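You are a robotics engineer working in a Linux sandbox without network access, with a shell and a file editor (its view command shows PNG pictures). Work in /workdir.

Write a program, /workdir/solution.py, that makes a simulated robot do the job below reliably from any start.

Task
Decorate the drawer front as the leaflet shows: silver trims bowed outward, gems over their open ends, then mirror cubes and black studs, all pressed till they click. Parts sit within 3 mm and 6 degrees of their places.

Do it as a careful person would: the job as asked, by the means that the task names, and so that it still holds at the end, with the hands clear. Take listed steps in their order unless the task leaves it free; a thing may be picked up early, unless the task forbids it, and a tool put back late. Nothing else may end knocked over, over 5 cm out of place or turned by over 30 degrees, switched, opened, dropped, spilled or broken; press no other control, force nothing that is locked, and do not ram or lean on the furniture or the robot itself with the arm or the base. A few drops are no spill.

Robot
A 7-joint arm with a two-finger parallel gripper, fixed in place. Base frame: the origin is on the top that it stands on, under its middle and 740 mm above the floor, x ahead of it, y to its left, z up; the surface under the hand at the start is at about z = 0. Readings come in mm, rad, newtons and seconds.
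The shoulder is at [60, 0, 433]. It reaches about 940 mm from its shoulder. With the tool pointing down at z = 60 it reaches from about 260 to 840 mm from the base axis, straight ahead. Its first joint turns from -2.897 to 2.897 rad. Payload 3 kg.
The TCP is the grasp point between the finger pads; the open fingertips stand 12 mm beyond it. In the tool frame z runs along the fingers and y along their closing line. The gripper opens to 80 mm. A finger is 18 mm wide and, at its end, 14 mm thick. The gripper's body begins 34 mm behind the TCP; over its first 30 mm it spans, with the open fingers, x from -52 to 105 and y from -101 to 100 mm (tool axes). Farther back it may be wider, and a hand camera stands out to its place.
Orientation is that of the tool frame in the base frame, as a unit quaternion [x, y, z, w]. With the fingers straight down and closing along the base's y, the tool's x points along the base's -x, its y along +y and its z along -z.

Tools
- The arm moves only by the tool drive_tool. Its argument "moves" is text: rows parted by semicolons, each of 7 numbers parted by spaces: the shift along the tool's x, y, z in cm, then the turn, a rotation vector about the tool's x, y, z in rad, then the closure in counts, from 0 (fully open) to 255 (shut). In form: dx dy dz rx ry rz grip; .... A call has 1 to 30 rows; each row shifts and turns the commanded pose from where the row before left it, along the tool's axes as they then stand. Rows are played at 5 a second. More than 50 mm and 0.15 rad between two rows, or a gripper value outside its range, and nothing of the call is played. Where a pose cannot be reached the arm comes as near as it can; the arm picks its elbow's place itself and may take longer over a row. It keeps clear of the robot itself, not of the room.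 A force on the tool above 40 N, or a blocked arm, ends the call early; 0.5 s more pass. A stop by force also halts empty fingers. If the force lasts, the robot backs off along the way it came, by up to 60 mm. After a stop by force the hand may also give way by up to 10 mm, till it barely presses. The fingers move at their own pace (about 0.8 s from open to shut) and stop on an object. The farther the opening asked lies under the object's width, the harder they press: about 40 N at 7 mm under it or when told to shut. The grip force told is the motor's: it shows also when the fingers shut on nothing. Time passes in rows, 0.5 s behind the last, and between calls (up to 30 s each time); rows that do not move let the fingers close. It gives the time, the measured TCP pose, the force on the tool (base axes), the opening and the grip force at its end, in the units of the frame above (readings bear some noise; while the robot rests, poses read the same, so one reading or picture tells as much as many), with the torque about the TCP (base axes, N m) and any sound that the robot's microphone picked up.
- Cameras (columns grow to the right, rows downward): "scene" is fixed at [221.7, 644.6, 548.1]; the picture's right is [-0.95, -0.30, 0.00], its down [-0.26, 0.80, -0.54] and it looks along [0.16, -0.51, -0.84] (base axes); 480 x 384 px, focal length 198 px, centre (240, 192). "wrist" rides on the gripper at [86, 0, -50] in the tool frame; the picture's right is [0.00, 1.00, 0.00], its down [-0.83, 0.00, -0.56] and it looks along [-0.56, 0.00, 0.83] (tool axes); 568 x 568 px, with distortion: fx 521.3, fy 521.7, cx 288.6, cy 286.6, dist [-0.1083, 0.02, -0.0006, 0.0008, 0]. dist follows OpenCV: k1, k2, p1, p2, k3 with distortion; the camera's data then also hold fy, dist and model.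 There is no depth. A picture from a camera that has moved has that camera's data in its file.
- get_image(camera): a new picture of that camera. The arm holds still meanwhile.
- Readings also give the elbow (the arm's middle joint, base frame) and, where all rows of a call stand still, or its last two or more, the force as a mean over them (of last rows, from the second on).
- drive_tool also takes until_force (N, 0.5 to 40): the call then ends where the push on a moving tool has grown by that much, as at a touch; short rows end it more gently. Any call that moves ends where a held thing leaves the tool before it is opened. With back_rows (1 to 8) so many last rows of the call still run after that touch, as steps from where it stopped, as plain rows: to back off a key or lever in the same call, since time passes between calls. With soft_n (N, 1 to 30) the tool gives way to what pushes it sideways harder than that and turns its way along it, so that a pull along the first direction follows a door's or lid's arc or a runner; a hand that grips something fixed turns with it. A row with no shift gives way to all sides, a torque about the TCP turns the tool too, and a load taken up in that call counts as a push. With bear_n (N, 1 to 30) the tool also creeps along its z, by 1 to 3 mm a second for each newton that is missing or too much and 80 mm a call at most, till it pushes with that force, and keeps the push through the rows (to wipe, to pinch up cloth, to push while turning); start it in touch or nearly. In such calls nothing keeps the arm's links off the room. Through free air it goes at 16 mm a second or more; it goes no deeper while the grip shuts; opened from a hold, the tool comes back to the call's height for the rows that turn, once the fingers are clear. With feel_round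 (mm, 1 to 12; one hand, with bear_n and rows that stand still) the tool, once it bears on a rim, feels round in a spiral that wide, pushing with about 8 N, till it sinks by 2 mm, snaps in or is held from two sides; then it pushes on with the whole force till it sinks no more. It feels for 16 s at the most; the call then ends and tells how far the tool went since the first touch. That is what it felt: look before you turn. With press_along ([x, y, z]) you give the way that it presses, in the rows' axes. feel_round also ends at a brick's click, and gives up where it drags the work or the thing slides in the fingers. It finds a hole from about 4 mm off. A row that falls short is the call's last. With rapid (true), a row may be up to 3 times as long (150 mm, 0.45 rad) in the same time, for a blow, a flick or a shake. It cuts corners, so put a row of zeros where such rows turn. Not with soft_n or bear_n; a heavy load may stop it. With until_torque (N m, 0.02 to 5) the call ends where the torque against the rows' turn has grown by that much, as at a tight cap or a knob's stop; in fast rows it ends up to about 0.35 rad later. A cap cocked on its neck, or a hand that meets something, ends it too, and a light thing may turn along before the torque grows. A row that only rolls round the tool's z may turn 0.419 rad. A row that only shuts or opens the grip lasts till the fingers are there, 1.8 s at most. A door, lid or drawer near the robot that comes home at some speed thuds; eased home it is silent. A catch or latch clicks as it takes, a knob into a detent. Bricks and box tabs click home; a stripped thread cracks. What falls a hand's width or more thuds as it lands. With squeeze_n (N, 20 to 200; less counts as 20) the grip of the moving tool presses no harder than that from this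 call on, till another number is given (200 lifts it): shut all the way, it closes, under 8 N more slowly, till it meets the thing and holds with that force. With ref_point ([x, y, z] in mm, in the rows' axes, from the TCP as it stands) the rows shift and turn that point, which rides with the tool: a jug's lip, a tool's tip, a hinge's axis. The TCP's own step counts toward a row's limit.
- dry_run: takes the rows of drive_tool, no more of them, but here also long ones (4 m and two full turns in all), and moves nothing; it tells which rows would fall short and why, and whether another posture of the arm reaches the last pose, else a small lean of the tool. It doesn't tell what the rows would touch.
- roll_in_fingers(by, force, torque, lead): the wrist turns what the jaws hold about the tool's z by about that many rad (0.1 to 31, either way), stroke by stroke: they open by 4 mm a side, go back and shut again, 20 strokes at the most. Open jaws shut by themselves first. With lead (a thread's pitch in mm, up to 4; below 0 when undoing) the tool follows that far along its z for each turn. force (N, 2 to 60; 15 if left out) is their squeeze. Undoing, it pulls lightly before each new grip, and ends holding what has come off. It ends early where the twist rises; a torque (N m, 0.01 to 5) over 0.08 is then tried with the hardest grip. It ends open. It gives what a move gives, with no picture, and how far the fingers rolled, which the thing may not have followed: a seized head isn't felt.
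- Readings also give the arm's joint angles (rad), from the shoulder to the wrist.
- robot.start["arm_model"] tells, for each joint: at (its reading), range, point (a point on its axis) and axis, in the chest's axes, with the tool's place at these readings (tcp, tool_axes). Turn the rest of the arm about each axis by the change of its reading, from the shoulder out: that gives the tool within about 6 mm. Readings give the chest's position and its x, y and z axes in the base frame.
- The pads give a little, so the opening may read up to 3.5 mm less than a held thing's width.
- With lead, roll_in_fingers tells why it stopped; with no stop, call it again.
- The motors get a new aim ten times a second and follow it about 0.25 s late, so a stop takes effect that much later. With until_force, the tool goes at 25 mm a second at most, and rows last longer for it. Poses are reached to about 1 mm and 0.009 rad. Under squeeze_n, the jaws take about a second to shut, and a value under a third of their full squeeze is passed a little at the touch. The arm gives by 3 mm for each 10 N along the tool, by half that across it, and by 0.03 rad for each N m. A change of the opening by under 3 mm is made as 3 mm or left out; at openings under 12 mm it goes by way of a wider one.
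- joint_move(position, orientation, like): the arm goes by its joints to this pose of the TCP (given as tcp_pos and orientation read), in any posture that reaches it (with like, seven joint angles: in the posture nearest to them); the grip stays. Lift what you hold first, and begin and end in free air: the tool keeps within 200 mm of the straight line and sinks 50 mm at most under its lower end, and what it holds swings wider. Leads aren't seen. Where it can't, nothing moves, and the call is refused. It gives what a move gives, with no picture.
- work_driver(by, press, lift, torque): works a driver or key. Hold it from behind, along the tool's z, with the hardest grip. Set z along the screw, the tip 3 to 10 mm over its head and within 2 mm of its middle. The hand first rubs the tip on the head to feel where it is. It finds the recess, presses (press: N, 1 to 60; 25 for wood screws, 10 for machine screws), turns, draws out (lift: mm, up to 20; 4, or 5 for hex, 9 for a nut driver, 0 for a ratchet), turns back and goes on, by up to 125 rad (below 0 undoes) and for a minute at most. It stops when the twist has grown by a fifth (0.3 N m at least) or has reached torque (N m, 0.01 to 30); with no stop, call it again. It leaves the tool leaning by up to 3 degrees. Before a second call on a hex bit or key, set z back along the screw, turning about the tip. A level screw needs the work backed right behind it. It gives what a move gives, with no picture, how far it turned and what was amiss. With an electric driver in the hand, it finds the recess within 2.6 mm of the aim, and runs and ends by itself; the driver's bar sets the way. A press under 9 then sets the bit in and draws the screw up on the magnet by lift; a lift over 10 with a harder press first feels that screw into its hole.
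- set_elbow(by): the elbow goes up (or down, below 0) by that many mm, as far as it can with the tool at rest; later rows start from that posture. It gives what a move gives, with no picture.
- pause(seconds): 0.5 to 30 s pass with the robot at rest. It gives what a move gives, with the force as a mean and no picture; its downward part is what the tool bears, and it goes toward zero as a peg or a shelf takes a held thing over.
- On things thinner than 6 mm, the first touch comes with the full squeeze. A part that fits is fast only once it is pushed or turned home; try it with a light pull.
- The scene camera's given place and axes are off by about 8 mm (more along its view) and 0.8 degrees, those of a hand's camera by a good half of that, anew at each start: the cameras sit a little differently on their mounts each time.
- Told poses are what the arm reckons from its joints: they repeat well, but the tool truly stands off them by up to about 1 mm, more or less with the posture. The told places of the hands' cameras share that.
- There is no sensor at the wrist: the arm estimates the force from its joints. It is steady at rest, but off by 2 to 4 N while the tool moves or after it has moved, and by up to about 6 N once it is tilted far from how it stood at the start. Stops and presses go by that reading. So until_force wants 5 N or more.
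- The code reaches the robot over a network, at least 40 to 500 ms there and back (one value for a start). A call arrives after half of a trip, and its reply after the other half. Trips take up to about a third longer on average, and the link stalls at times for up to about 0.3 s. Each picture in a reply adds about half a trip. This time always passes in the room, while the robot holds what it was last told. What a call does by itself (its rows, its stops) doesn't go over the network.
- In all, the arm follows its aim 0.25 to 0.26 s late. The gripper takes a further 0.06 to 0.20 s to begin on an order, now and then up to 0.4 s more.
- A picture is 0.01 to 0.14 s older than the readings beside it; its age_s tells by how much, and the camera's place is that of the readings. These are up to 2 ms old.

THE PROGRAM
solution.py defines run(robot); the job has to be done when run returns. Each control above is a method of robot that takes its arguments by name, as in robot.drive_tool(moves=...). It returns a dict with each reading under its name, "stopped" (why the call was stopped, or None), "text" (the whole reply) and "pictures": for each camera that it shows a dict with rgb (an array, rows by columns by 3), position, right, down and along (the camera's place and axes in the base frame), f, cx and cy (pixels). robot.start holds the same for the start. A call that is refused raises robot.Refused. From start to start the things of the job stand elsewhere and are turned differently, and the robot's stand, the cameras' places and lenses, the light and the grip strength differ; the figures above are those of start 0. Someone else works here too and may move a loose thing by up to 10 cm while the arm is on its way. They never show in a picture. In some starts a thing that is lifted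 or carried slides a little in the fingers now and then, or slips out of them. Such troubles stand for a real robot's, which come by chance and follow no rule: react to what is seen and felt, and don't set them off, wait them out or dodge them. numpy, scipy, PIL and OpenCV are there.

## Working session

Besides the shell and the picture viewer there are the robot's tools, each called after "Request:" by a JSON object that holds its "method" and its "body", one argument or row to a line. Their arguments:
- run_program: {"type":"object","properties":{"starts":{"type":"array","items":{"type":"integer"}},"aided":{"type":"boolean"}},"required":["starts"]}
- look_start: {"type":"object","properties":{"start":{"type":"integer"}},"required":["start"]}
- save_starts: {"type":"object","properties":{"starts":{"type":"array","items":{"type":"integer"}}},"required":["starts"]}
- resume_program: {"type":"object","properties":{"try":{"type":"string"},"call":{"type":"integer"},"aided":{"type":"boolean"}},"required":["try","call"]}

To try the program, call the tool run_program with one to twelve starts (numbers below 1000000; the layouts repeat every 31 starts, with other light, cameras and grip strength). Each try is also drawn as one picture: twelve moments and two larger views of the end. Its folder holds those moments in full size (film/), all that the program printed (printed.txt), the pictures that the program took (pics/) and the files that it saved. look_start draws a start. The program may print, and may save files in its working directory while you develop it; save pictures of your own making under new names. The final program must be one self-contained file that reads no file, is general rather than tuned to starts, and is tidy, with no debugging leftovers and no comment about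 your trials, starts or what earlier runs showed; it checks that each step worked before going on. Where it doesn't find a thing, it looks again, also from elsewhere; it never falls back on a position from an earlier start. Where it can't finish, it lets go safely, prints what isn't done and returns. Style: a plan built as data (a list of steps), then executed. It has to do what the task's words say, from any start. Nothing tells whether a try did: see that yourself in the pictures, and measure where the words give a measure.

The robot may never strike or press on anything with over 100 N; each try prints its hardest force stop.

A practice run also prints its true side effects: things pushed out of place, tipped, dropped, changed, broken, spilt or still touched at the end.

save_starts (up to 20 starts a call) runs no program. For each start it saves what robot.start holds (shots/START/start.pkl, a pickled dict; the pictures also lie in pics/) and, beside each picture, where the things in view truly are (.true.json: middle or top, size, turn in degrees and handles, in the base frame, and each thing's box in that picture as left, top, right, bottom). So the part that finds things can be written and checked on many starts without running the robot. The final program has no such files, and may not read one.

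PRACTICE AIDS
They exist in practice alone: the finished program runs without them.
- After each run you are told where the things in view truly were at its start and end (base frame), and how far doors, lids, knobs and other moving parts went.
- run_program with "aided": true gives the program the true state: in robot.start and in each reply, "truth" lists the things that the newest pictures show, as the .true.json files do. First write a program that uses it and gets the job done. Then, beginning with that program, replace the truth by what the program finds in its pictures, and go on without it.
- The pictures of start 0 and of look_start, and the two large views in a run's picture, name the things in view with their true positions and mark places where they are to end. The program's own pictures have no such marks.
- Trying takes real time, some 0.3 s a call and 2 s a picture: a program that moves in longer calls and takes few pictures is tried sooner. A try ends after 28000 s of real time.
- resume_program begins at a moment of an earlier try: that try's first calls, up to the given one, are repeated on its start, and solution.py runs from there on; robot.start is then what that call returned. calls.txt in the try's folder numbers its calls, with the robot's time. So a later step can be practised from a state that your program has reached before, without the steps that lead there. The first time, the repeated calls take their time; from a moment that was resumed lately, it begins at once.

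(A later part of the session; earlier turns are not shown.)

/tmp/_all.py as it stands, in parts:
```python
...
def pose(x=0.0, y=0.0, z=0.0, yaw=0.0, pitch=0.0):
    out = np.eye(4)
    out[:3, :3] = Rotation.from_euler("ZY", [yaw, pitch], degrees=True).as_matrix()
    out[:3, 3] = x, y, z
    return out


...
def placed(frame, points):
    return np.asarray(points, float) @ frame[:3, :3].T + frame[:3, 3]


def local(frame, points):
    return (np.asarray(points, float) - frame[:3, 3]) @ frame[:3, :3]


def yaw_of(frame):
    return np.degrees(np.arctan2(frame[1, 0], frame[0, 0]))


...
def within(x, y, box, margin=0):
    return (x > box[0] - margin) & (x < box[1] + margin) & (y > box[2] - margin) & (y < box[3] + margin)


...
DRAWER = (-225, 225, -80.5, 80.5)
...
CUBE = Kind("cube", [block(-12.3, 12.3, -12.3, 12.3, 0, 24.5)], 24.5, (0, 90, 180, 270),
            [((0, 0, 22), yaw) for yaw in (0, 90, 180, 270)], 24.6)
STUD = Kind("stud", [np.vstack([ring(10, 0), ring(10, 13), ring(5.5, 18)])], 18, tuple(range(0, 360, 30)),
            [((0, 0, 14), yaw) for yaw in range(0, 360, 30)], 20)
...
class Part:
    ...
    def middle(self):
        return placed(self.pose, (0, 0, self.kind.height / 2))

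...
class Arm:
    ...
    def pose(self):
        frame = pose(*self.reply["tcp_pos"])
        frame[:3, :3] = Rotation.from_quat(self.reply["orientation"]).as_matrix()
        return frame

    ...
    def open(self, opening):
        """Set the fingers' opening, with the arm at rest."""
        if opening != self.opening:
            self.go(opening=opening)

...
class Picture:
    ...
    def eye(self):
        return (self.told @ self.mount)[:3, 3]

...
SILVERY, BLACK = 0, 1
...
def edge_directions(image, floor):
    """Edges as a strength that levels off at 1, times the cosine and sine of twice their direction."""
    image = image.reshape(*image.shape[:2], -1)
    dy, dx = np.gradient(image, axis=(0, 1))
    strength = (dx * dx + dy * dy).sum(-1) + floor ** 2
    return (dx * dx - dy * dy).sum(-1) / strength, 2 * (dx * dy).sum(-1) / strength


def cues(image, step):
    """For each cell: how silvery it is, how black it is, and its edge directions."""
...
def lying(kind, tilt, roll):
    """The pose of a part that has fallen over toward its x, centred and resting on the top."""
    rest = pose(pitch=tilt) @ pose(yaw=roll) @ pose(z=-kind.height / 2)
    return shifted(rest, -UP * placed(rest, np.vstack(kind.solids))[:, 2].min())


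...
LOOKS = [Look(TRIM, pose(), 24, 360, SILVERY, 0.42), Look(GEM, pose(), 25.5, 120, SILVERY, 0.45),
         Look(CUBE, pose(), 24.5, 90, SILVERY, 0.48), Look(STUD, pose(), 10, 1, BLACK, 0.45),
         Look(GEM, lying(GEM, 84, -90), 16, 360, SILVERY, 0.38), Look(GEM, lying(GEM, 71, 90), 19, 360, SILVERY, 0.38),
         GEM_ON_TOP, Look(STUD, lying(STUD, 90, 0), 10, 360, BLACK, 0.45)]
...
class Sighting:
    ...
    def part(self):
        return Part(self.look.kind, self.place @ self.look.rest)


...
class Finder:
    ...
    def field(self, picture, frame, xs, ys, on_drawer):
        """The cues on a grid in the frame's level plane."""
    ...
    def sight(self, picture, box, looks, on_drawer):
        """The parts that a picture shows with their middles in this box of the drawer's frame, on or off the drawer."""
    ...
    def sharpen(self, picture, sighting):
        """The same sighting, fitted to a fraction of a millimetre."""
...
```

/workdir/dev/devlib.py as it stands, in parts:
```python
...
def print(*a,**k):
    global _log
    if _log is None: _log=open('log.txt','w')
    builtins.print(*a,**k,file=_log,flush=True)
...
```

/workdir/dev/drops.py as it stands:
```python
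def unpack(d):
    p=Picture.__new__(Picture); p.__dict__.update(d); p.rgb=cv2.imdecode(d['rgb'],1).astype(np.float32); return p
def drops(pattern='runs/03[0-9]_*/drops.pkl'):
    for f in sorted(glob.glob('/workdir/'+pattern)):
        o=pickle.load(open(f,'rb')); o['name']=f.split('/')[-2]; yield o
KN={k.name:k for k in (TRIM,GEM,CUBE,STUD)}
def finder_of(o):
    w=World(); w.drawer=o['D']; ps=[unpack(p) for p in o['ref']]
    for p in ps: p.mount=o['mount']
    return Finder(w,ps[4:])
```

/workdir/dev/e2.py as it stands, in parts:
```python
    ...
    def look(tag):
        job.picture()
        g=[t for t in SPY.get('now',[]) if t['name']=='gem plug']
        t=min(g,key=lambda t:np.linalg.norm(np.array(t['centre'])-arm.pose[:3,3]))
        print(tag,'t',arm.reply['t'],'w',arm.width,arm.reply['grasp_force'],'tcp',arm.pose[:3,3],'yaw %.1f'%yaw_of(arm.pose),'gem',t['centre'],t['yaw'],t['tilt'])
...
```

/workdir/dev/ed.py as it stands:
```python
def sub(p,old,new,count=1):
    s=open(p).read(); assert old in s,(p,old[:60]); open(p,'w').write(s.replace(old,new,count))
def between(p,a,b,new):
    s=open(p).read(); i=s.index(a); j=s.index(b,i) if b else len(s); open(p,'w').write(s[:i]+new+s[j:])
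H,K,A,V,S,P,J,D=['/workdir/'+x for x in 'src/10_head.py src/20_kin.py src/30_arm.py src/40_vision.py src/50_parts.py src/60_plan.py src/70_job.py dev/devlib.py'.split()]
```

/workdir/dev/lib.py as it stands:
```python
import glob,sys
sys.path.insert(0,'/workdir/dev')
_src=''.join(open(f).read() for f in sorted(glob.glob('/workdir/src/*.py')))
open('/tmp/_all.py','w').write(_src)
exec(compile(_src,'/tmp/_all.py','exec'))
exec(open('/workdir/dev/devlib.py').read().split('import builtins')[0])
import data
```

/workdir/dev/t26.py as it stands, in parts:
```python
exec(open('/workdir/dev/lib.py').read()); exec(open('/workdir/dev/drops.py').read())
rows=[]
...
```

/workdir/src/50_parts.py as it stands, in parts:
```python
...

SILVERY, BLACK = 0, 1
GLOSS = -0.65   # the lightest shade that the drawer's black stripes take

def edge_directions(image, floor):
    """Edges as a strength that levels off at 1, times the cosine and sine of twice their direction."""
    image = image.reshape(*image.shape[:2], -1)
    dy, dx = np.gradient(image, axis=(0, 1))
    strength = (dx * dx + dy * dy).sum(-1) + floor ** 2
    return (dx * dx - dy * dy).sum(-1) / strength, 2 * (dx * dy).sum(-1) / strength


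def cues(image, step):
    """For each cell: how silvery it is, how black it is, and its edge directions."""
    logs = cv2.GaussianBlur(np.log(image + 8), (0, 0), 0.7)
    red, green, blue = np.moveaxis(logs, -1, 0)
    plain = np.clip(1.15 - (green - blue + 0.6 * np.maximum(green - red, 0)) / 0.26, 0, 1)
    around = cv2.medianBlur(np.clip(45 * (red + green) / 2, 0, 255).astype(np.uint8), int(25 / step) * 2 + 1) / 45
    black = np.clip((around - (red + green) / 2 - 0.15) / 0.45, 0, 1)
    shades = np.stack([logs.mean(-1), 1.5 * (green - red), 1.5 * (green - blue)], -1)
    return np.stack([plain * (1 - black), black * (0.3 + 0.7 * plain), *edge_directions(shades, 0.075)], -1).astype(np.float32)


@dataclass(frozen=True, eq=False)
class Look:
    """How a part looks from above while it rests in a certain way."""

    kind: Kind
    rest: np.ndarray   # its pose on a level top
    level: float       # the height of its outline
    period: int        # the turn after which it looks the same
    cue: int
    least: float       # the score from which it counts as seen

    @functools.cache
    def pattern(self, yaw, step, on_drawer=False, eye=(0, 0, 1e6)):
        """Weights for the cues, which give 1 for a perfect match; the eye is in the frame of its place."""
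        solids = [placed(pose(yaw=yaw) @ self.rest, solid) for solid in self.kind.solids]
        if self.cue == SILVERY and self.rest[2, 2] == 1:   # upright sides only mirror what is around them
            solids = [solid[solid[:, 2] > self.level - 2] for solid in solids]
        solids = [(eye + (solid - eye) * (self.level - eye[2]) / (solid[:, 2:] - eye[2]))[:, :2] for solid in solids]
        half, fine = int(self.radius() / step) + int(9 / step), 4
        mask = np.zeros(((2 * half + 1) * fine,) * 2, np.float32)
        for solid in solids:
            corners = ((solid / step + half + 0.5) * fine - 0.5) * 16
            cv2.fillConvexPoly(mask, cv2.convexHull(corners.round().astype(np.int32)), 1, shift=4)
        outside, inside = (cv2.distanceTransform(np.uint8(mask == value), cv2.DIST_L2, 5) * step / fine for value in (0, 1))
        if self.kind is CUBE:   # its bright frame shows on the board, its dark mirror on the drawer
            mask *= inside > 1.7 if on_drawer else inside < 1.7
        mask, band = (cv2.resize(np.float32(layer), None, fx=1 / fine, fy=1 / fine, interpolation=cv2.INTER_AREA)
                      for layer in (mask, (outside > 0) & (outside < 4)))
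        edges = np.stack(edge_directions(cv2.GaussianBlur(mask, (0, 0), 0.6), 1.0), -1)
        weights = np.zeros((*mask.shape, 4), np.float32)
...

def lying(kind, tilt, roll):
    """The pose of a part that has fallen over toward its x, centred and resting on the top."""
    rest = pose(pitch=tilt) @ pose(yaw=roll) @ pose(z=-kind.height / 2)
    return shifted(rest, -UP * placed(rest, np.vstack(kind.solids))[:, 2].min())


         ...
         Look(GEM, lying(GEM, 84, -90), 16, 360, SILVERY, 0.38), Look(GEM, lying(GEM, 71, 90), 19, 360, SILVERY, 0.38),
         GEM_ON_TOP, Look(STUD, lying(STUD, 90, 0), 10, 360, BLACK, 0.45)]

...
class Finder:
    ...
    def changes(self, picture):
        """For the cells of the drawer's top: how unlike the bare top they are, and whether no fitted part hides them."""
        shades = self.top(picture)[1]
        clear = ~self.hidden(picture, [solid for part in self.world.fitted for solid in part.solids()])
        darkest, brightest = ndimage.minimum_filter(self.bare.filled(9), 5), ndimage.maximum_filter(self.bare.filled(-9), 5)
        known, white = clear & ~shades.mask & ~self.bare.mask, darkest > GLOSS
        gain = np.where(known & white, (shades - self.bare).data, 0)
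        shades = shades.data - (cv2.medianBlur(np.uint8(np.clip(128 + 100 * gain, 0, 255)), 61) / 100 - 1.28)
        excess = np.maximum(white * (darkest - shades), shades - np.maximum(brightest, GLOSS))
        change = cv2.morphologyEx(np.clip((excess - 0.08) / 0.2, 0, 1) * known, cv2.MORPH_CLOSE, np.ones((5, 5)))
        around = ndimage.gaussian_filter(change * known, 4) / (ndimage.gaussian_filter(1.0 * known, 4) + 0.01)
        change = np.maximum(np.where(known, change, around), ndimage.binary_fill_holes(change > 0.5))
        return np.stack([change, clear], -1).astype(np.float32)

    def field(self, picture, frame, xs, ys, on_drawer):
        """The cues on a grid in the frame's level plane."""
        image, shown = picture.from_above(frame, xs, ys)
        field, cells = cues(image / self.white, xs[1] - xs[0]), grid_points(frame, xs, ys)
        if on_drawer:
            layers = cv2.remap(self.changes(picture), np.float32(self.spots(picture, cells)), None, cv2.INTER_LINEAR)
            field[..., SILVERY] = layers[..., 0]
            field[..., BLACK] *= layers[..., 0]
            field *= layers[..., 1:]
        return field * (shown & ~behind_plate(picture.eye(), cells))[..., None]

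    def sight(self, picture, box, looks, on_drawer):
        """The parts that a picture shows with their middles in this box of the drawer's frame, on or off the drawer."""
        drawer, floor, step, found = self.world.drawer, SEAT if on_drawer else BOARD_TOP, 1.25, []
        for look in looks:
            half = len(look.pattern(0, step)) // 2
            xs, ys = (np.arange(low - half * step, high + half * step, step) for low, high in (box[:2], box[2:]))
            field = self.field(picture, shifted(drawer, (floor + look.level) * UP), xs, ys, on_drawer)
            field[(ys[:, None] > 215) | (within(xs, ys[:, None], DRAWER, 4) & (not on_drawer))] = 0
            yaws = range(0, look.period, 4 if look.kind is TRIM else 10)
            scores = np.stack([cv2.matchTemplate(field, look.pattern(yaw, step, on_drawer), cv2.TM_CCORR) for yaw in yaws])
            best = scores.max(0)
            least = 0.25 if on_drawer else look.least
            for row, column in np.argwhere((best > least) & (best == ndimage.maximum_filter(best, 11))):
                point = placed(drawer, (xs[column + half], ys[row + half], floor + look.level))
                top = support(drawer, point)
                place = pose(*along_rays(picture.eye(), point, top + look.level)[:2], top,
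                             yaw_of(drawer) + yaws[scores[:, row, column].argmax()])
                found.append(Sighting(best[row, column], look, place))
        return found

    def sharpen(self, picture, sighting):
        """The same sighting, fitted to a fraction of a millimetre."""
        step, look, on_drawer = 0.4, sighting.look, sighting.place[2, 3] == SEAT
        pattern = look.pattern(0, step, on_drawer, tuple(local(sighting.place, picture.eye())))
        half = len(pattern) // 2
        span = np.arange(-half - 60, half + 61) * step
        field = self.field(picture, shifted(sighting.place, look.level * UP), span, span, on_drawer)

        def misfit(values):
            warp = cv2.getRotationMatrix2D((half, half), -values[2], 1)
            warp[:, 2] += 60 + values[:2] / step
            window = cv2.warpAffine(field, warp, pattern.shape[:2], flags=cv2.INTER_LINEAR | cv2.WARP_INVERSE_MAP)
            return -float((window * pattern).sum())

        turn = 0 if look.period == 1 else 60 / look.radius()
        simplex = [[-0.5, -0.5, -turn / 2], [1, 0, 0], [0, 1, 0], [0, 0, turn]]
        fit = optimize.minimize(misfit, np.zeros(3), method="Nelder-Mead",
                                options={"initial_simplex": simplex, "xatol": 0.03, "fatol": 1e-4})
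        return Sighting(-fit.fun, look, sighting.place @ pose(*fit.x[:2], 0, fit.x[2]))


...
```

View /tmp/m.png

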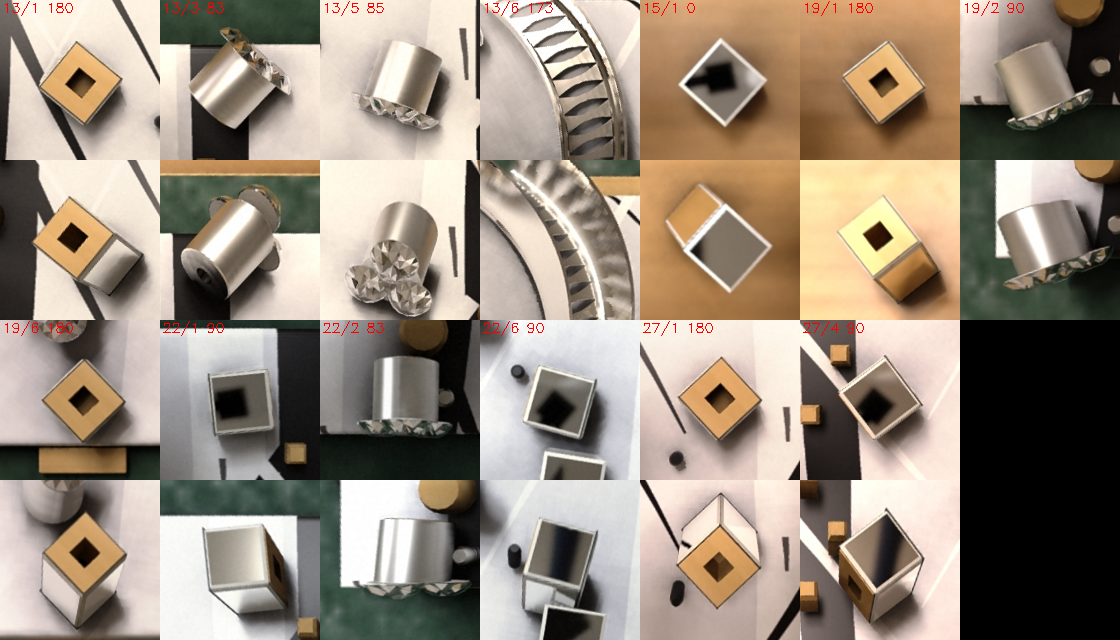

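```bash
cd /workdir && cp -r src /tmp/src_finder1 && python - <<'EOF'
exec(open('/workdir/dev/ed.py').read())
between(S,"SILVERY, BLACK = 0, 1","def edge_directions",'''SILVERY, BLACK, WOODEN, FACETED = range(4)
GLOSS = -0.65   # the lightest shade that the drawer's black stripes take


''')
between(S,"def cues(image, step):","def lying(kind",'''def cues(image, step):
    """For each cell: how silvery, black, wooden and faceted it is, and its edge directions."""
    logs = cv2.GaussianBlur(np.log(image + 8), (0, 0), 0.7)
    red, green, blue = np.moveaxis(logs, -1, 0)
    plain = np.clip(1.15 - (green - blue + 0.6 * np.maximum(green - red, 0)) / 0.26, 0, 1)
    around = cv2.medianBlur(np.clip(45 * (red + green) / 2, 0, 255).astype(np.uint8), int(25 / step) * 2 + 1) / 45
    black = np.clip((around - (red + green) / 2 - 0.15) / 0.45, 0, 1)
    wooden = np.clip(np.minimum((red - blue - 0.2) / 0.3, 2 - 4 * (around - red)), 0, 1)
    shades = np.stack([logs.mean(-1), 1.5 * (green - red), 1.5 * (green - blue)], -1)
    edges = np.stack(edge_directions(shades, 0.075), -1)
    strength, common = (cv2.GaussianBlur(layer, (0, 0), 2 / step) for layer in (np.linalg.norm(edges, axis=-1), edges))
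    faceted = np.clip((strength - np.linalg.norm(common, axis=-1) - 0.08) / 0.2, 0, 1)
    return np.dstack([plain * (1 - black), black * (0.3 + 0.7 * plain), wooden, faceted, edges]).astype(np.float32)


@dataclass(frozen=True, eq=False)
class Look:
    """How a part looks from above while it rests in a certain way."""

    kind: Kind
    rest: np.ndarray   # its pose on a level top
    level: float       # the height of its outline
    period: int        # the turn after which it looks the same
    cue: int
    least: float       # the score from which it counts as seen

    @functools.cache
    def pattern(self, yaw, step, on_drawer=False, eye=(0, 0, 1e6)):
        """Weights for the cues, which give 1 for a perfect match; the eye is in the frame of its place."""
        solids = [placed(pose(yaw=yaw) @ self.rest, solid) for solid in self.kind.solids]
        if self.cue == SILVERY and self.rest[2, 2] == 1 or self.kind is CUBE:   # upright sides only mirror what is around them
            solids = [solid[solid[:, 2] > self.level - 2] for solid in solids]
        solids = [(eye + (solid - eye) * (self.level - eye[2]) / (solid[:, 2:] - eye[2]))[:, :2] for solid in solids]
        half, fine = int(self.radius() / step) + int(9 / step), 4
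        mask = np.zeros(((2 * half + 1) * fine,) * 2, np.float32)
        for solid in solids:
            corners = ((solid / step + half + 0.5) * fine - 0.5) * 16
            cv2.fillConvexPoly(mask, cv2.convexHull(corners.round().astype(np.int32)), 1, shift=4)
        outside, inside = (cv2.distanceTransform(np.uint8(mask == value), cv2.DIST_L2, 5) * step / fine for value in (0, 1))
        band, cue, share = (outside > 0) & (outside < 4), self.cue, 0.5
        if self.cue == WOODEN:
            mask, band = mask * (inside < 8), inside > 8.5
        elif self.kind is CUBE:   # only its frame is bright
            mask *= inside < 1.7
            share = 0 if on_drawer else share
        elif on_drawer and cue == SILVERY and self.rest[2, 2] == 1:
            cue = FACETED
        mask, band = (cv2.resize(np.float32(layer), None, fx=1 / fine, fy=1 / fine, interpolation=cv2.INTER_AREA)
                      for layer in (mask, band))
        edges = np.stack(edge_directions(cv2.GaussianBlur(mask, (0, 0), 0.6), 1.0), -1)
        weights = np.zeros((*mask.shape, 6), np.float32)
        weights[..., cue] = share * (mask / mask.sum() - band / band.sum())
        weights[..., 4:] = (1 - share) * edges / np.linalg.norm(edges, axis=-1).sum()
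        return np.ascontiguousarray(weights[..., [cue, 4, 5]]), cue

    def radius(self):
        return np.linalg.norm(placed(self.rest, np.vstack(self.kind.solids))[:, :2], axis=1).max()


''')
sub(S,"GEM_ON_TOP, Look(STUD, lying(STUD, 90, 0), 10, 360, BLACK, 0.45)]","GEM_ON_TOP, Look(STUD, lying(STUD, 90, 0), 10, 360, BLACK, 0.45), Look(CUBE, lying(CUBE, 180, 0), 24.5, 90, WOODEN, 0.5)]")
sub(S,'''            field[..., SILVERY] = layers[..., 0]
            field[..., BLACK] *= layers[..., 0]
            field *= layers[..., 1:]
''','''            field[..., SILVERY] += layers[..., 2] * (layers[..., 0] - field[..., SILVERY])
            field[..., BLACK] *= layers[..., 0]
            field *= 1 - layers[..., 1:2]
''')
sub(S,"return np.stack([change, clear], -1)","return np.stack([change, ~clear, np.ones_like(change)], -1)")
sub(S,"half = len(look.pattern(0, step)) // 2","half = len(look.pattern(0, step)[0]) // 2")
sub(S,"scores = np.stack([cv2.matchTemplate(field, look.pattern(yaw, step, on_drawer), cv2.TM_CCORR) for yaw in yaws])",
 "field = np.ascontiguousarray(field[..., [look.pattern(0, step, on_drawer)[1], 4, 5]])\n            scores = np.stack([cv2.matchTemplate(field, look.pattern(yaw, step, on_drawer)[0], cv2.TM_CCORR) for yaw in yaws])")
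sub(S,"pattern = look.pattern(0, step, on_drawer, tuple","pattern, cue = look.pattern(0, step, on_drawer, tuple")
sub(S,"span, span, on_drawer)\n","span, span, on_drawer)\n        field = np.ascontiguousarray(field[..., [cue, 4, 5]])\n")
EOF
cat > dev/t25.py <<'EOF'
exec(open('/workdir/dev/lib.py').read()); exec(open('/workdir/dev/drops.py').read())
from multiprocessing import Pool
cv2.setNumThreads(1)
ONLY=sys.argv[1].split(',') if len(sys.argv)>1 else ['trim','gem','cube','stud']
WHERE=sys.argv[2] if len(sys.argv)>2 else 'ON'
def work(o):
    F=finder_of(o); w=F.world; out=[]
    for i,d in enumerate(o['drops']):
        prev=[e['t'] for e in o['drops'][:i]]
        w.fitted=[Part(KN[k],p) for k,p in d['fitted'] if not any(np.linalg.norm((p[:3,3]-t['centre'])[:2])<0.5 for t in prev)]
        c=np.array(d['t']['centre'],float); lc=local(w.drawer,c); on=bool(within(*lc[:2],DRAWER)); kind=KN[d['kind']]
        if d['kind'] not in ONLY or (WHERE=='ON')!=on: continue
        looks=[l for l in LOOKS if l.kind is kind]; line='%-4s %3d %s/%d'%(d['kind'][:4],d['t']['tilt'],o['name'][9:],i)
        for k in (0,1):
            if d['pics'][k] is None: continue
            p=unpack(d['pics'][k])
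            good=lambda s:np.linalg.norm((s.part().middle()-c)[:2])<14
            other=lambda s:any(np.linalg.norm((s.part().middle()-t['centre'])[:2])<(60 if 'trim' in t['name'] else 30) for t in prev+[d['t']])
            ss=F.sight(p,DRAWER,looks,True)
            bad=max([s for s in ss if not other(s)],key=lambda s:s.score,default=None)
            if not on: ss=F.sight(p,(lc[0]-75,lc[0]+75,lc[1]-75,lc[1]+75),looks,False)
            g=sorted([s for s in ss if good(s)],key=lambda s:-s.score)
            if k==1:
                first={}
                for s in g: first.setdefault(s.look,s)
                g=sorted([F.sharpen(p,s) for s in first.values()],key=lambda s:-s.score); bad=bad and F.sharpen(p,bad)
            seen={}
            for s in g: seen.setdefault(LOOKS.index(s.look),s.score)
            line+=' | F%s '%('%d:%.2f'%(LOOKS.index(bad.look),bad.score) if bad else '-     ')+' '.join('%d:%.2f'%kv for kv in list(seen.items())[:3]).ljust(20)
            if k==1 and g:
                line+=' '+(' '.join('%.0f'%v for v in (g[0].part().middle()-c)[:2]))
                if d['t']['tilt']<3 and kind is not STUD: per=g[0].look.period; line+=' y%.0f'%((yaw_of(g[0].place)-d['t']['yaw']+per/2)%per-per/2)
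        out.append(line)
    return out
with Pool(2) as P: print('\n'.join(sorted(sum(P.map(work,list(drops())),[]))))
EOF
time python dev/t25.py
```

```text
cube   0 10/5 | F2:0.45 2:0.70 8:0.26        | F2:0.27 2:0.84 8:0.33        0 -1 y-0
cube   0 11/5 | F2:0.46 2:0.67               | F2:0.32 2:0.81 8:0.35        0 1 y0
cube   0 15/4 | F2:0.38 2:0.68               | F2:0.31 2:0.76 8:0.30        2 -1 y0
cube   0 15/6 | F2:0.55 2:0.62               | F2:0.33 2:0.72 8:0.23        1 -1 y-1
cube   0 17/5 | F2:0.54 2:0.52               | F2:0.35 2:0.69               0 0 y-0
cube   0 17/6 | F2:0.49 2:0.64 8:0.30        | F2:0.33 2:0.63 8:0.25        -0 0 y-0
cube   0 19/3 | F2:0.47 2:0.57 8:0.30        | F2:0.41 2:0.66 8:0.25        1 -2 y-0
cube   0 22/3 | F2:0.47 2:0.54               | F2:0.40 2:0.66               0 0 y-1
cube   0 6/5 | F2:0.47 2:0.70               | F2:0.38 2:0.84 8:0.35        1 1 y-0
cube  90 10/6 | F2:0.50 2:0.58               | F2:0.28 2:0.63 8:0.25        -0 -1
cube  90 17/7 | F2:0.52 2:0.55               | F2:0.31 2:0.55 8:0.25        0 0
cube  90 22/1 | F2:0.40 2:0.55               | F2:0.43 2:0.50               1 -0
cube  90 22/6 | F2:0.53 2:0.46               | F2:0.34 2:0.33               9 -4
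cube  90 27/4 | F2:0.59 2:0.55               | F2:0.36 2:0.60               -1 0
cube  90 6/6 | F2:0.49 2:0.57               | F-      2:0.61               0 1
cube 180 13/1 | F2:0.46 8:0.68 2:0.67        | F2:0.25 8:0.70 2:0.64        1 -0
cube 180 19/6 | F2:0.51 8:0.66 2:0.65        | F2:0.33 8:0.69 2:0.61        -0 -1
cube 180 27/1 | F2:0.47 2:0.71 8:0.71        | F2:0.39 8:0.67 2:0.59        -1 0
gem    0 10/2 | F6:0.28 6:0.51 1:0.49 4:0.39 | F6:0.21 1:0.57 5:0.38 6:0.37 -2 -3 y-1
gem    0 11/2 | F6:0.26 6:0.52 1:0.48 5:0.36 | F6:0.32 1:0.59 4:0.33 6:0.30 -1 -1 y-1
gem    0 11/4 | F1:0.31 1:0.40 6:0.39 5:0.38 | F-      1:0.58 5:0.34 4:0.32 -2 2 y-1
gem    0 15/0 | F1:0.33 1:0.46 6:0.36 5:0.32 | F1:0.25 1:0.57 4:0.38 5:0.32 4 0 y-0
gem    0 15/3 | F1:0.29 6:0.49 1:0.46 5:0.37 | F-      1:0.62 6:0.37 4:0.32 1 2 y0
gem    0 19/0 | F4:0.43 6:0.56 1:0.54 5:0.45 | F1:0.22 1:0.65 4:0.38 5:0.36 3 -1 y-0
gem    0 19/4 | F1:0.34 1:0.51 6:0.46 5:0.36 | F6:0.13 1:0.65 6:0.32 5:0.30 1 -4 y-0
gem    0 19/7 | F5:0.48 1:0.57 6:0.56 5:0.37 | F1:0.23 1:0.68 6:0.37 5:0.28 -0 1 y-0
gem    0 22/4 | F4:0.41 1:0.56 6:0.48 5:0.37 | F6:0.36 1:0.68 6:0.32 5:0.29 4 -0 y-1
gem    0 27/3 | F1:0.36 1:0.50 6:0.48 5:0.45 | F4:0.33 1:0.62 6:0.39 5:0.36 -1 -3 y-0
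gem    0 27/5 | F4:0.34 1:0.45 6:0.38 4:0.38 | F4:0.29 1:0.62 5:0.36 6:0.33 0 -3 y-0
gem   83 13/3 | F1:0.31 4:0.51 5:0.49 6:0.38 | F5:0.29 4:0.52 5:0.41 6:0.34 -1 1
gem   83 22/2 | F-      4:0.51 5:0.38 6:0.34 | F6:0.32 4:0.49 5:0.32 6:0.28 -0 -2
gem   85 13/5 | F1:0.30 6:0.38 5:0.34 4:0.34 | F6:0.30 5:0.39 6:0.35 4:0.33 6 -3
gem   90 19/2 | F6:0.29 4:0.43 5:0.42 6:0.31 | F6:0.26 4:0.24 5:0.24 6:0.19 2 2
stud   0 10/7 | F7:0.25 3:0.75 7:0.71        | F7:0.16 3:0.81 7:0.65        1 -1
stud   0 10/8 | F7:0.30 3:0.77 7:0.73        | F7:0.25 3:0.81 7:0.66        1 -1
stud   0 11/6 | F-      3:0.77 7:0.72        | F-      3:0.81 7:0.65        -0 1
stud   0 11/7 | F7:0.31 3:0.77 7:0.73        | F7:0.23 3:0.81 7:0.66        1 0
stud   0 13/4 | F3:0.40 3:0.73 7:0.72        | F3:0.37 3:0.82 7:0.64        1 -1
stud   0 15/2 | F3:0.39 3:0.76 7:0.73        | F3:0.37 3:0.81 7:0.68        1 -1
stud   0 15/5 | F3:0.40 3:0.79 7:0.76        | F3:0.36 3:0.84 7:0.72        1 -1
stud   0 17/9 | F7:0.30 3:0.51 7:0.47        | F7:0.23 3:0.41 7:0.40        0 2
stud   0 19/5 | F3:0.43 3:0.25 7:0.25        | F3:0.43 3:0.25 7:0.21        4 -1
stud   0 22/5 | F3:0.40 3:0.76 7:0.71        | F3:0.36 3:0.81 7:0.65        -1 -0
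stud   0 27/2 | F3:0.39 3:0.72 7:0.68        | F3:0.38 3:0.80 7:0.65        -1 -0
stud   0 27/6 | F3:0.37 3:0.89 7:0.80        | F7:0.15 3:0.94 7:0.73        -0 0
stud   0 6/7 | F7:0.29 3:0.81 7:0.76        | F7:0.22 3:0.85 7:0.72        1 1
stud  89 17/8 | F7:0.26 7:0.73 3:0.67        | F-      7:0.71 3:0.57        0 0
trim   0 10/0 | F-      0:0.66               | F-      0:0.63               1 6 y-0
trim   0 11/0 | F-      0:0.66               | F0:0.35 0:0.65               1 8 y-1
trim   0 17/0 | F0:0.25 0:0.68               | F-      0:0.66               5 5 y0
trim   0 22/8 | F0:0.26 0:0.39               | F-      0:0.43               4 6 y0
trim   0 6/0 | F0:0.27 0:0.66               | F0:0.26 0:0.65               -0 7 y-0
trim 173 13/6 | F0:0.30 0:0.46               | F0:0.27 0:0.38               6 -10
real	0m31.012s
user	0m58.729s
sys	0m0.571s
```

```bash
cd /workdir && for s in 13 19 22; do grep -B4 -A1 "^trouble" runs/031_start$s/log.txt | grep -v "^$" | cut -c1-190; echo; done; python dev/t25.py gem,cube,stud,trim off
```

```text
REFUSED it found no way there; nothing moved [ 1.21  0.37 -0.97  3.01  1.3   0.36  2.07] [array([ 0.97,  0.23, -0.03,  2.7 ,  0.08,  0.39, -3.05])]
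REFUSED it found no way there; nothing moved [ 1.21  0.37 -0.97  3.01  1.3   0.36  2.07] [array([ 0.69,  0.23,  0.22,  2.7 , -0.09,  0.39, -2.93])]
REFUSED it found no way there; nothing moved [ 1.21  0.37 -0.97  3.01  1.3   0.36  2.07] [array([ 1.26,  0.24, -0.28,  2.69,  0.24,  0.4 , -3.17])]
REFUSED it found no way there; nothing moved [ 1.21  0.37 -0.97  3.01  1.3   0.36  2.07] [array([ 0.43,  0.26,  0.44,  2.69, -0.26,  0.4 , -2.81])]
trouble the arm finds no way to where it has to go
set down [410.9  14.7  10. ] [410.74  14.9   25.9 ] [-0.15  0.08 -0.99]
--
inspect cube 2 0.87 [407.89 138.78  10.  ] -80.0
pick cube grasp [407.89 138.78  32.  ] yaw 10 z [-0.17 -0.03 -0.98] open 40.6 cost 0.24
JM 103 200.7 [0.976, 0.478, -0.347, 2.395, -0.351, 0.766, -0.457] [0.404, 0.423, -0.01, 2.623, 0.158, 0.27, 0.065] [0.407, 0.422, -0.012, 2.621, 0.162, 0.271, 0.061]
shut #107 t 206.6 [408.4, 138.6, 31.5] F [1.2, -1.5, 1.9] T [0.15, 0.11, -0.12] w 0.0 28.2 []
trouble the fingers did not close on the cube as expected
JM 111 214.3 [0.405, 0.426, -0.01, 2.621, 0.157, 0.271, 0.063] [0.563, 0.369, -0.171, 2.535, -0.153, 0.816, -0.175] [0.543, 0.365, -0.154, 2.539, -0.162, 0.81, -0.168]

REFUSED it found no way there; nothing moved [ 1.19  0.36 -0.95  3.01  1.31  0.35  2.06] [array([ 0.94,  0.23, -0.  ,  2.7 ,  0.07,  0.39, -3.05])]
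REFUSED it found no way there; nothing moved [ 1.19  0.36 -0.95  3.01  1.31  0.35  2.06] [array([ 0.66,  0.24,  0.24,  2.7 , -0.09,  0.39, -2.93])]
REFUSED it found no way there; nothing moved [ 1.19  0.36 -0.95  3.01  1.31  0.35  2.06] [array([ 1.23,  0.24, -0.25,  2.69,  0.24,  0.4 , -3.17])]
REFUSED it found no way there; nothing moved [ 1.19  0.36 -0.95  3.01  1.31  0.35  2.06] [array([ 0.4 ,  0.26,  0.46,  2.69, -0.26,  0.4 , -2.81])]
trouble the arm finds no way to where it has to go
set down [410.21  43.37  10.  ] [410.07  43.6   25.7 ] [ 0.09 -0.15 -0.98]
--
pick trim grasp [205.97 642.56  28.72] yaw 337 z [-0.31  0.13 -0.94] open 44 cost 2.89
JM 205 383.1 [0.906, 1.002, 0.283, 1.388, 0.318, 1.082, 0.899] [0.917, 0.926, 0.407, 1.732, 0.054, 0.525, 1.526] [0.934, 0.92, 0.391, 1.735, 0.073, 0.522, 1.513]
shut #208 t 388.3 [206.3, 642.5, 28.9] F [-0.2, -1.9, 0.8] T [-0.07, -0.35, 0.19] w 26.4 37.8 []
DROP call 210 drive_tool 390.3 [206.7, 642.1, 90.8] 0.0
trouble the part slipped out of the fingers

REFUSED it found no way there; nothing moved [ 1.23  0.37 -0.97  3.01  1.32  0.36  2.06] [array([ 0.94,  0.23,  0.01,  2.7 ,  0.08,  0.39, -3.05])]
REFUSED it found no way there; nothing moved [ 1.23  0.37 -0.97  3.01  1.32  0.36  2.06] [array([ 0.65,  0.24,  0.25,  2.7 , -0.09,  0.39, -2.93])]
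REFUSED it found no way there; nothing moved [ 1.23  0.37 -0.97  3.01  1.32  0.36  2.06] [array([ 1.22,  0.24, -0.24,  2.69,  0.24,  0.4 , -3.17])]
REFUSED it found no way there; nothing moved [ 1.23  0.37 -0.97  3.01  1.32  0.36  2.06] [array([ 0.4 ,  0.26,  0.47,  2.69, -0.26,  0.4 , -2.81])]
trouble the arm finds no way to where it has to go
set down [394.95 285.34  10.  ] [394.97 285.38  25.7 ] [ 0.15  0.08 -0.98]

cube   0 15/1 | F2:0.45                      | F-      2:0.78               1 -1 y-0
cube 180 19/1 | F2:0.47 8:0.66               | F-      8:0.69               1 -1
gem    0 27/0 | F4:0.33 1:0.78 6:0.77 5:0.47 | F4:0.29 1:0.83 6:0.47 5:0.40 2 -2 y-0
gem   73 11/3 | F1:0.30 4:0.62 5:0.60 6:0.43 | F1:0.27 5:0.61 4:0.52 6:0.36 2 1
gem   83 10/3 | F1:0.30 4:0.71 5:0.62 1:0.47 | F1:0.18 4:0.70 5:0.58 6:0.46 2 -0
gem   83 10/4 | F6:0.31 4:0.41 5:0.38        | F-      4:0.57 5:0.43        -1 2
gem   83 11/1 | F6:0.27 4:0.69 5:0.60 6:0.43 | F6:0.21 4:0.68 5:0.60 6:0.47 2 3
gem   83 13/0 | F5:0.40 4:0.65 5:0.56 6:0.50 | F5:0.21 4:0.67 5:0.56 6:0.47 1 2
gem   83 13/2 | F1:0.31 5:0.64 4:0.64 6:0.43 | F4:0.30 4:0.74 5:0.61 6:0.44 1 2
gem   83 17/4 | F5:0.32 4:0.40               | F-      4:0.46               4 -1
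gem   83 22/7 | F1:0.33 4:0.59 5:0.50 1:0.49 | F1:0.23 4:0.73 5:0.56 6:0.46 2 0
gem   83 6/1 | F6:0.26 4:0.62 5:0.48 6:0.47 | F6:0.23 4:0.64 5:0.48        1 -1
gem   83 6/2 | F6:0.29                     
gem   83 6/3 | F1:0.31 4:0.64 5:0.54        | F1:0.25 4:0.63 5:0.53 6:0.47 2 4
gem   85 17/3 | F4:0.35 4:0.66 5:0.61 1:0.46 | F1:0.27 4:0.74 5:0.58 6:0.45 -1 1
gem  180 10/1 | F4:0.39 6:0.75 1:0.72 4:0.56 | F6:0.32 6:0.91 1:0.57 4:0.50 -1 -3
gem  180 17/1 | F6:0.34 6:0.68 1:0.66 5:0.57 | F5:0.32 6:0.91 1:0.54 5:0.48 -2 -0
gem  180 17/2 | F6:0.31 6:0.73 1:0.70 5:0.57 | F6:0.15 6:0.90 1:0.56 4:0.52 2 2
gem  180 22/0 | F6:0.36 6:0.76 1:0.72 4:0.53 | F5:0.25 6:0.91 1:0.54 4:0.51 -3 0
gem  180 6/4 | F1:0.26 6:0.68 1:0.67 5:0.49 | F-      6:0.89 1:0.52 4:0.50 4 3
```

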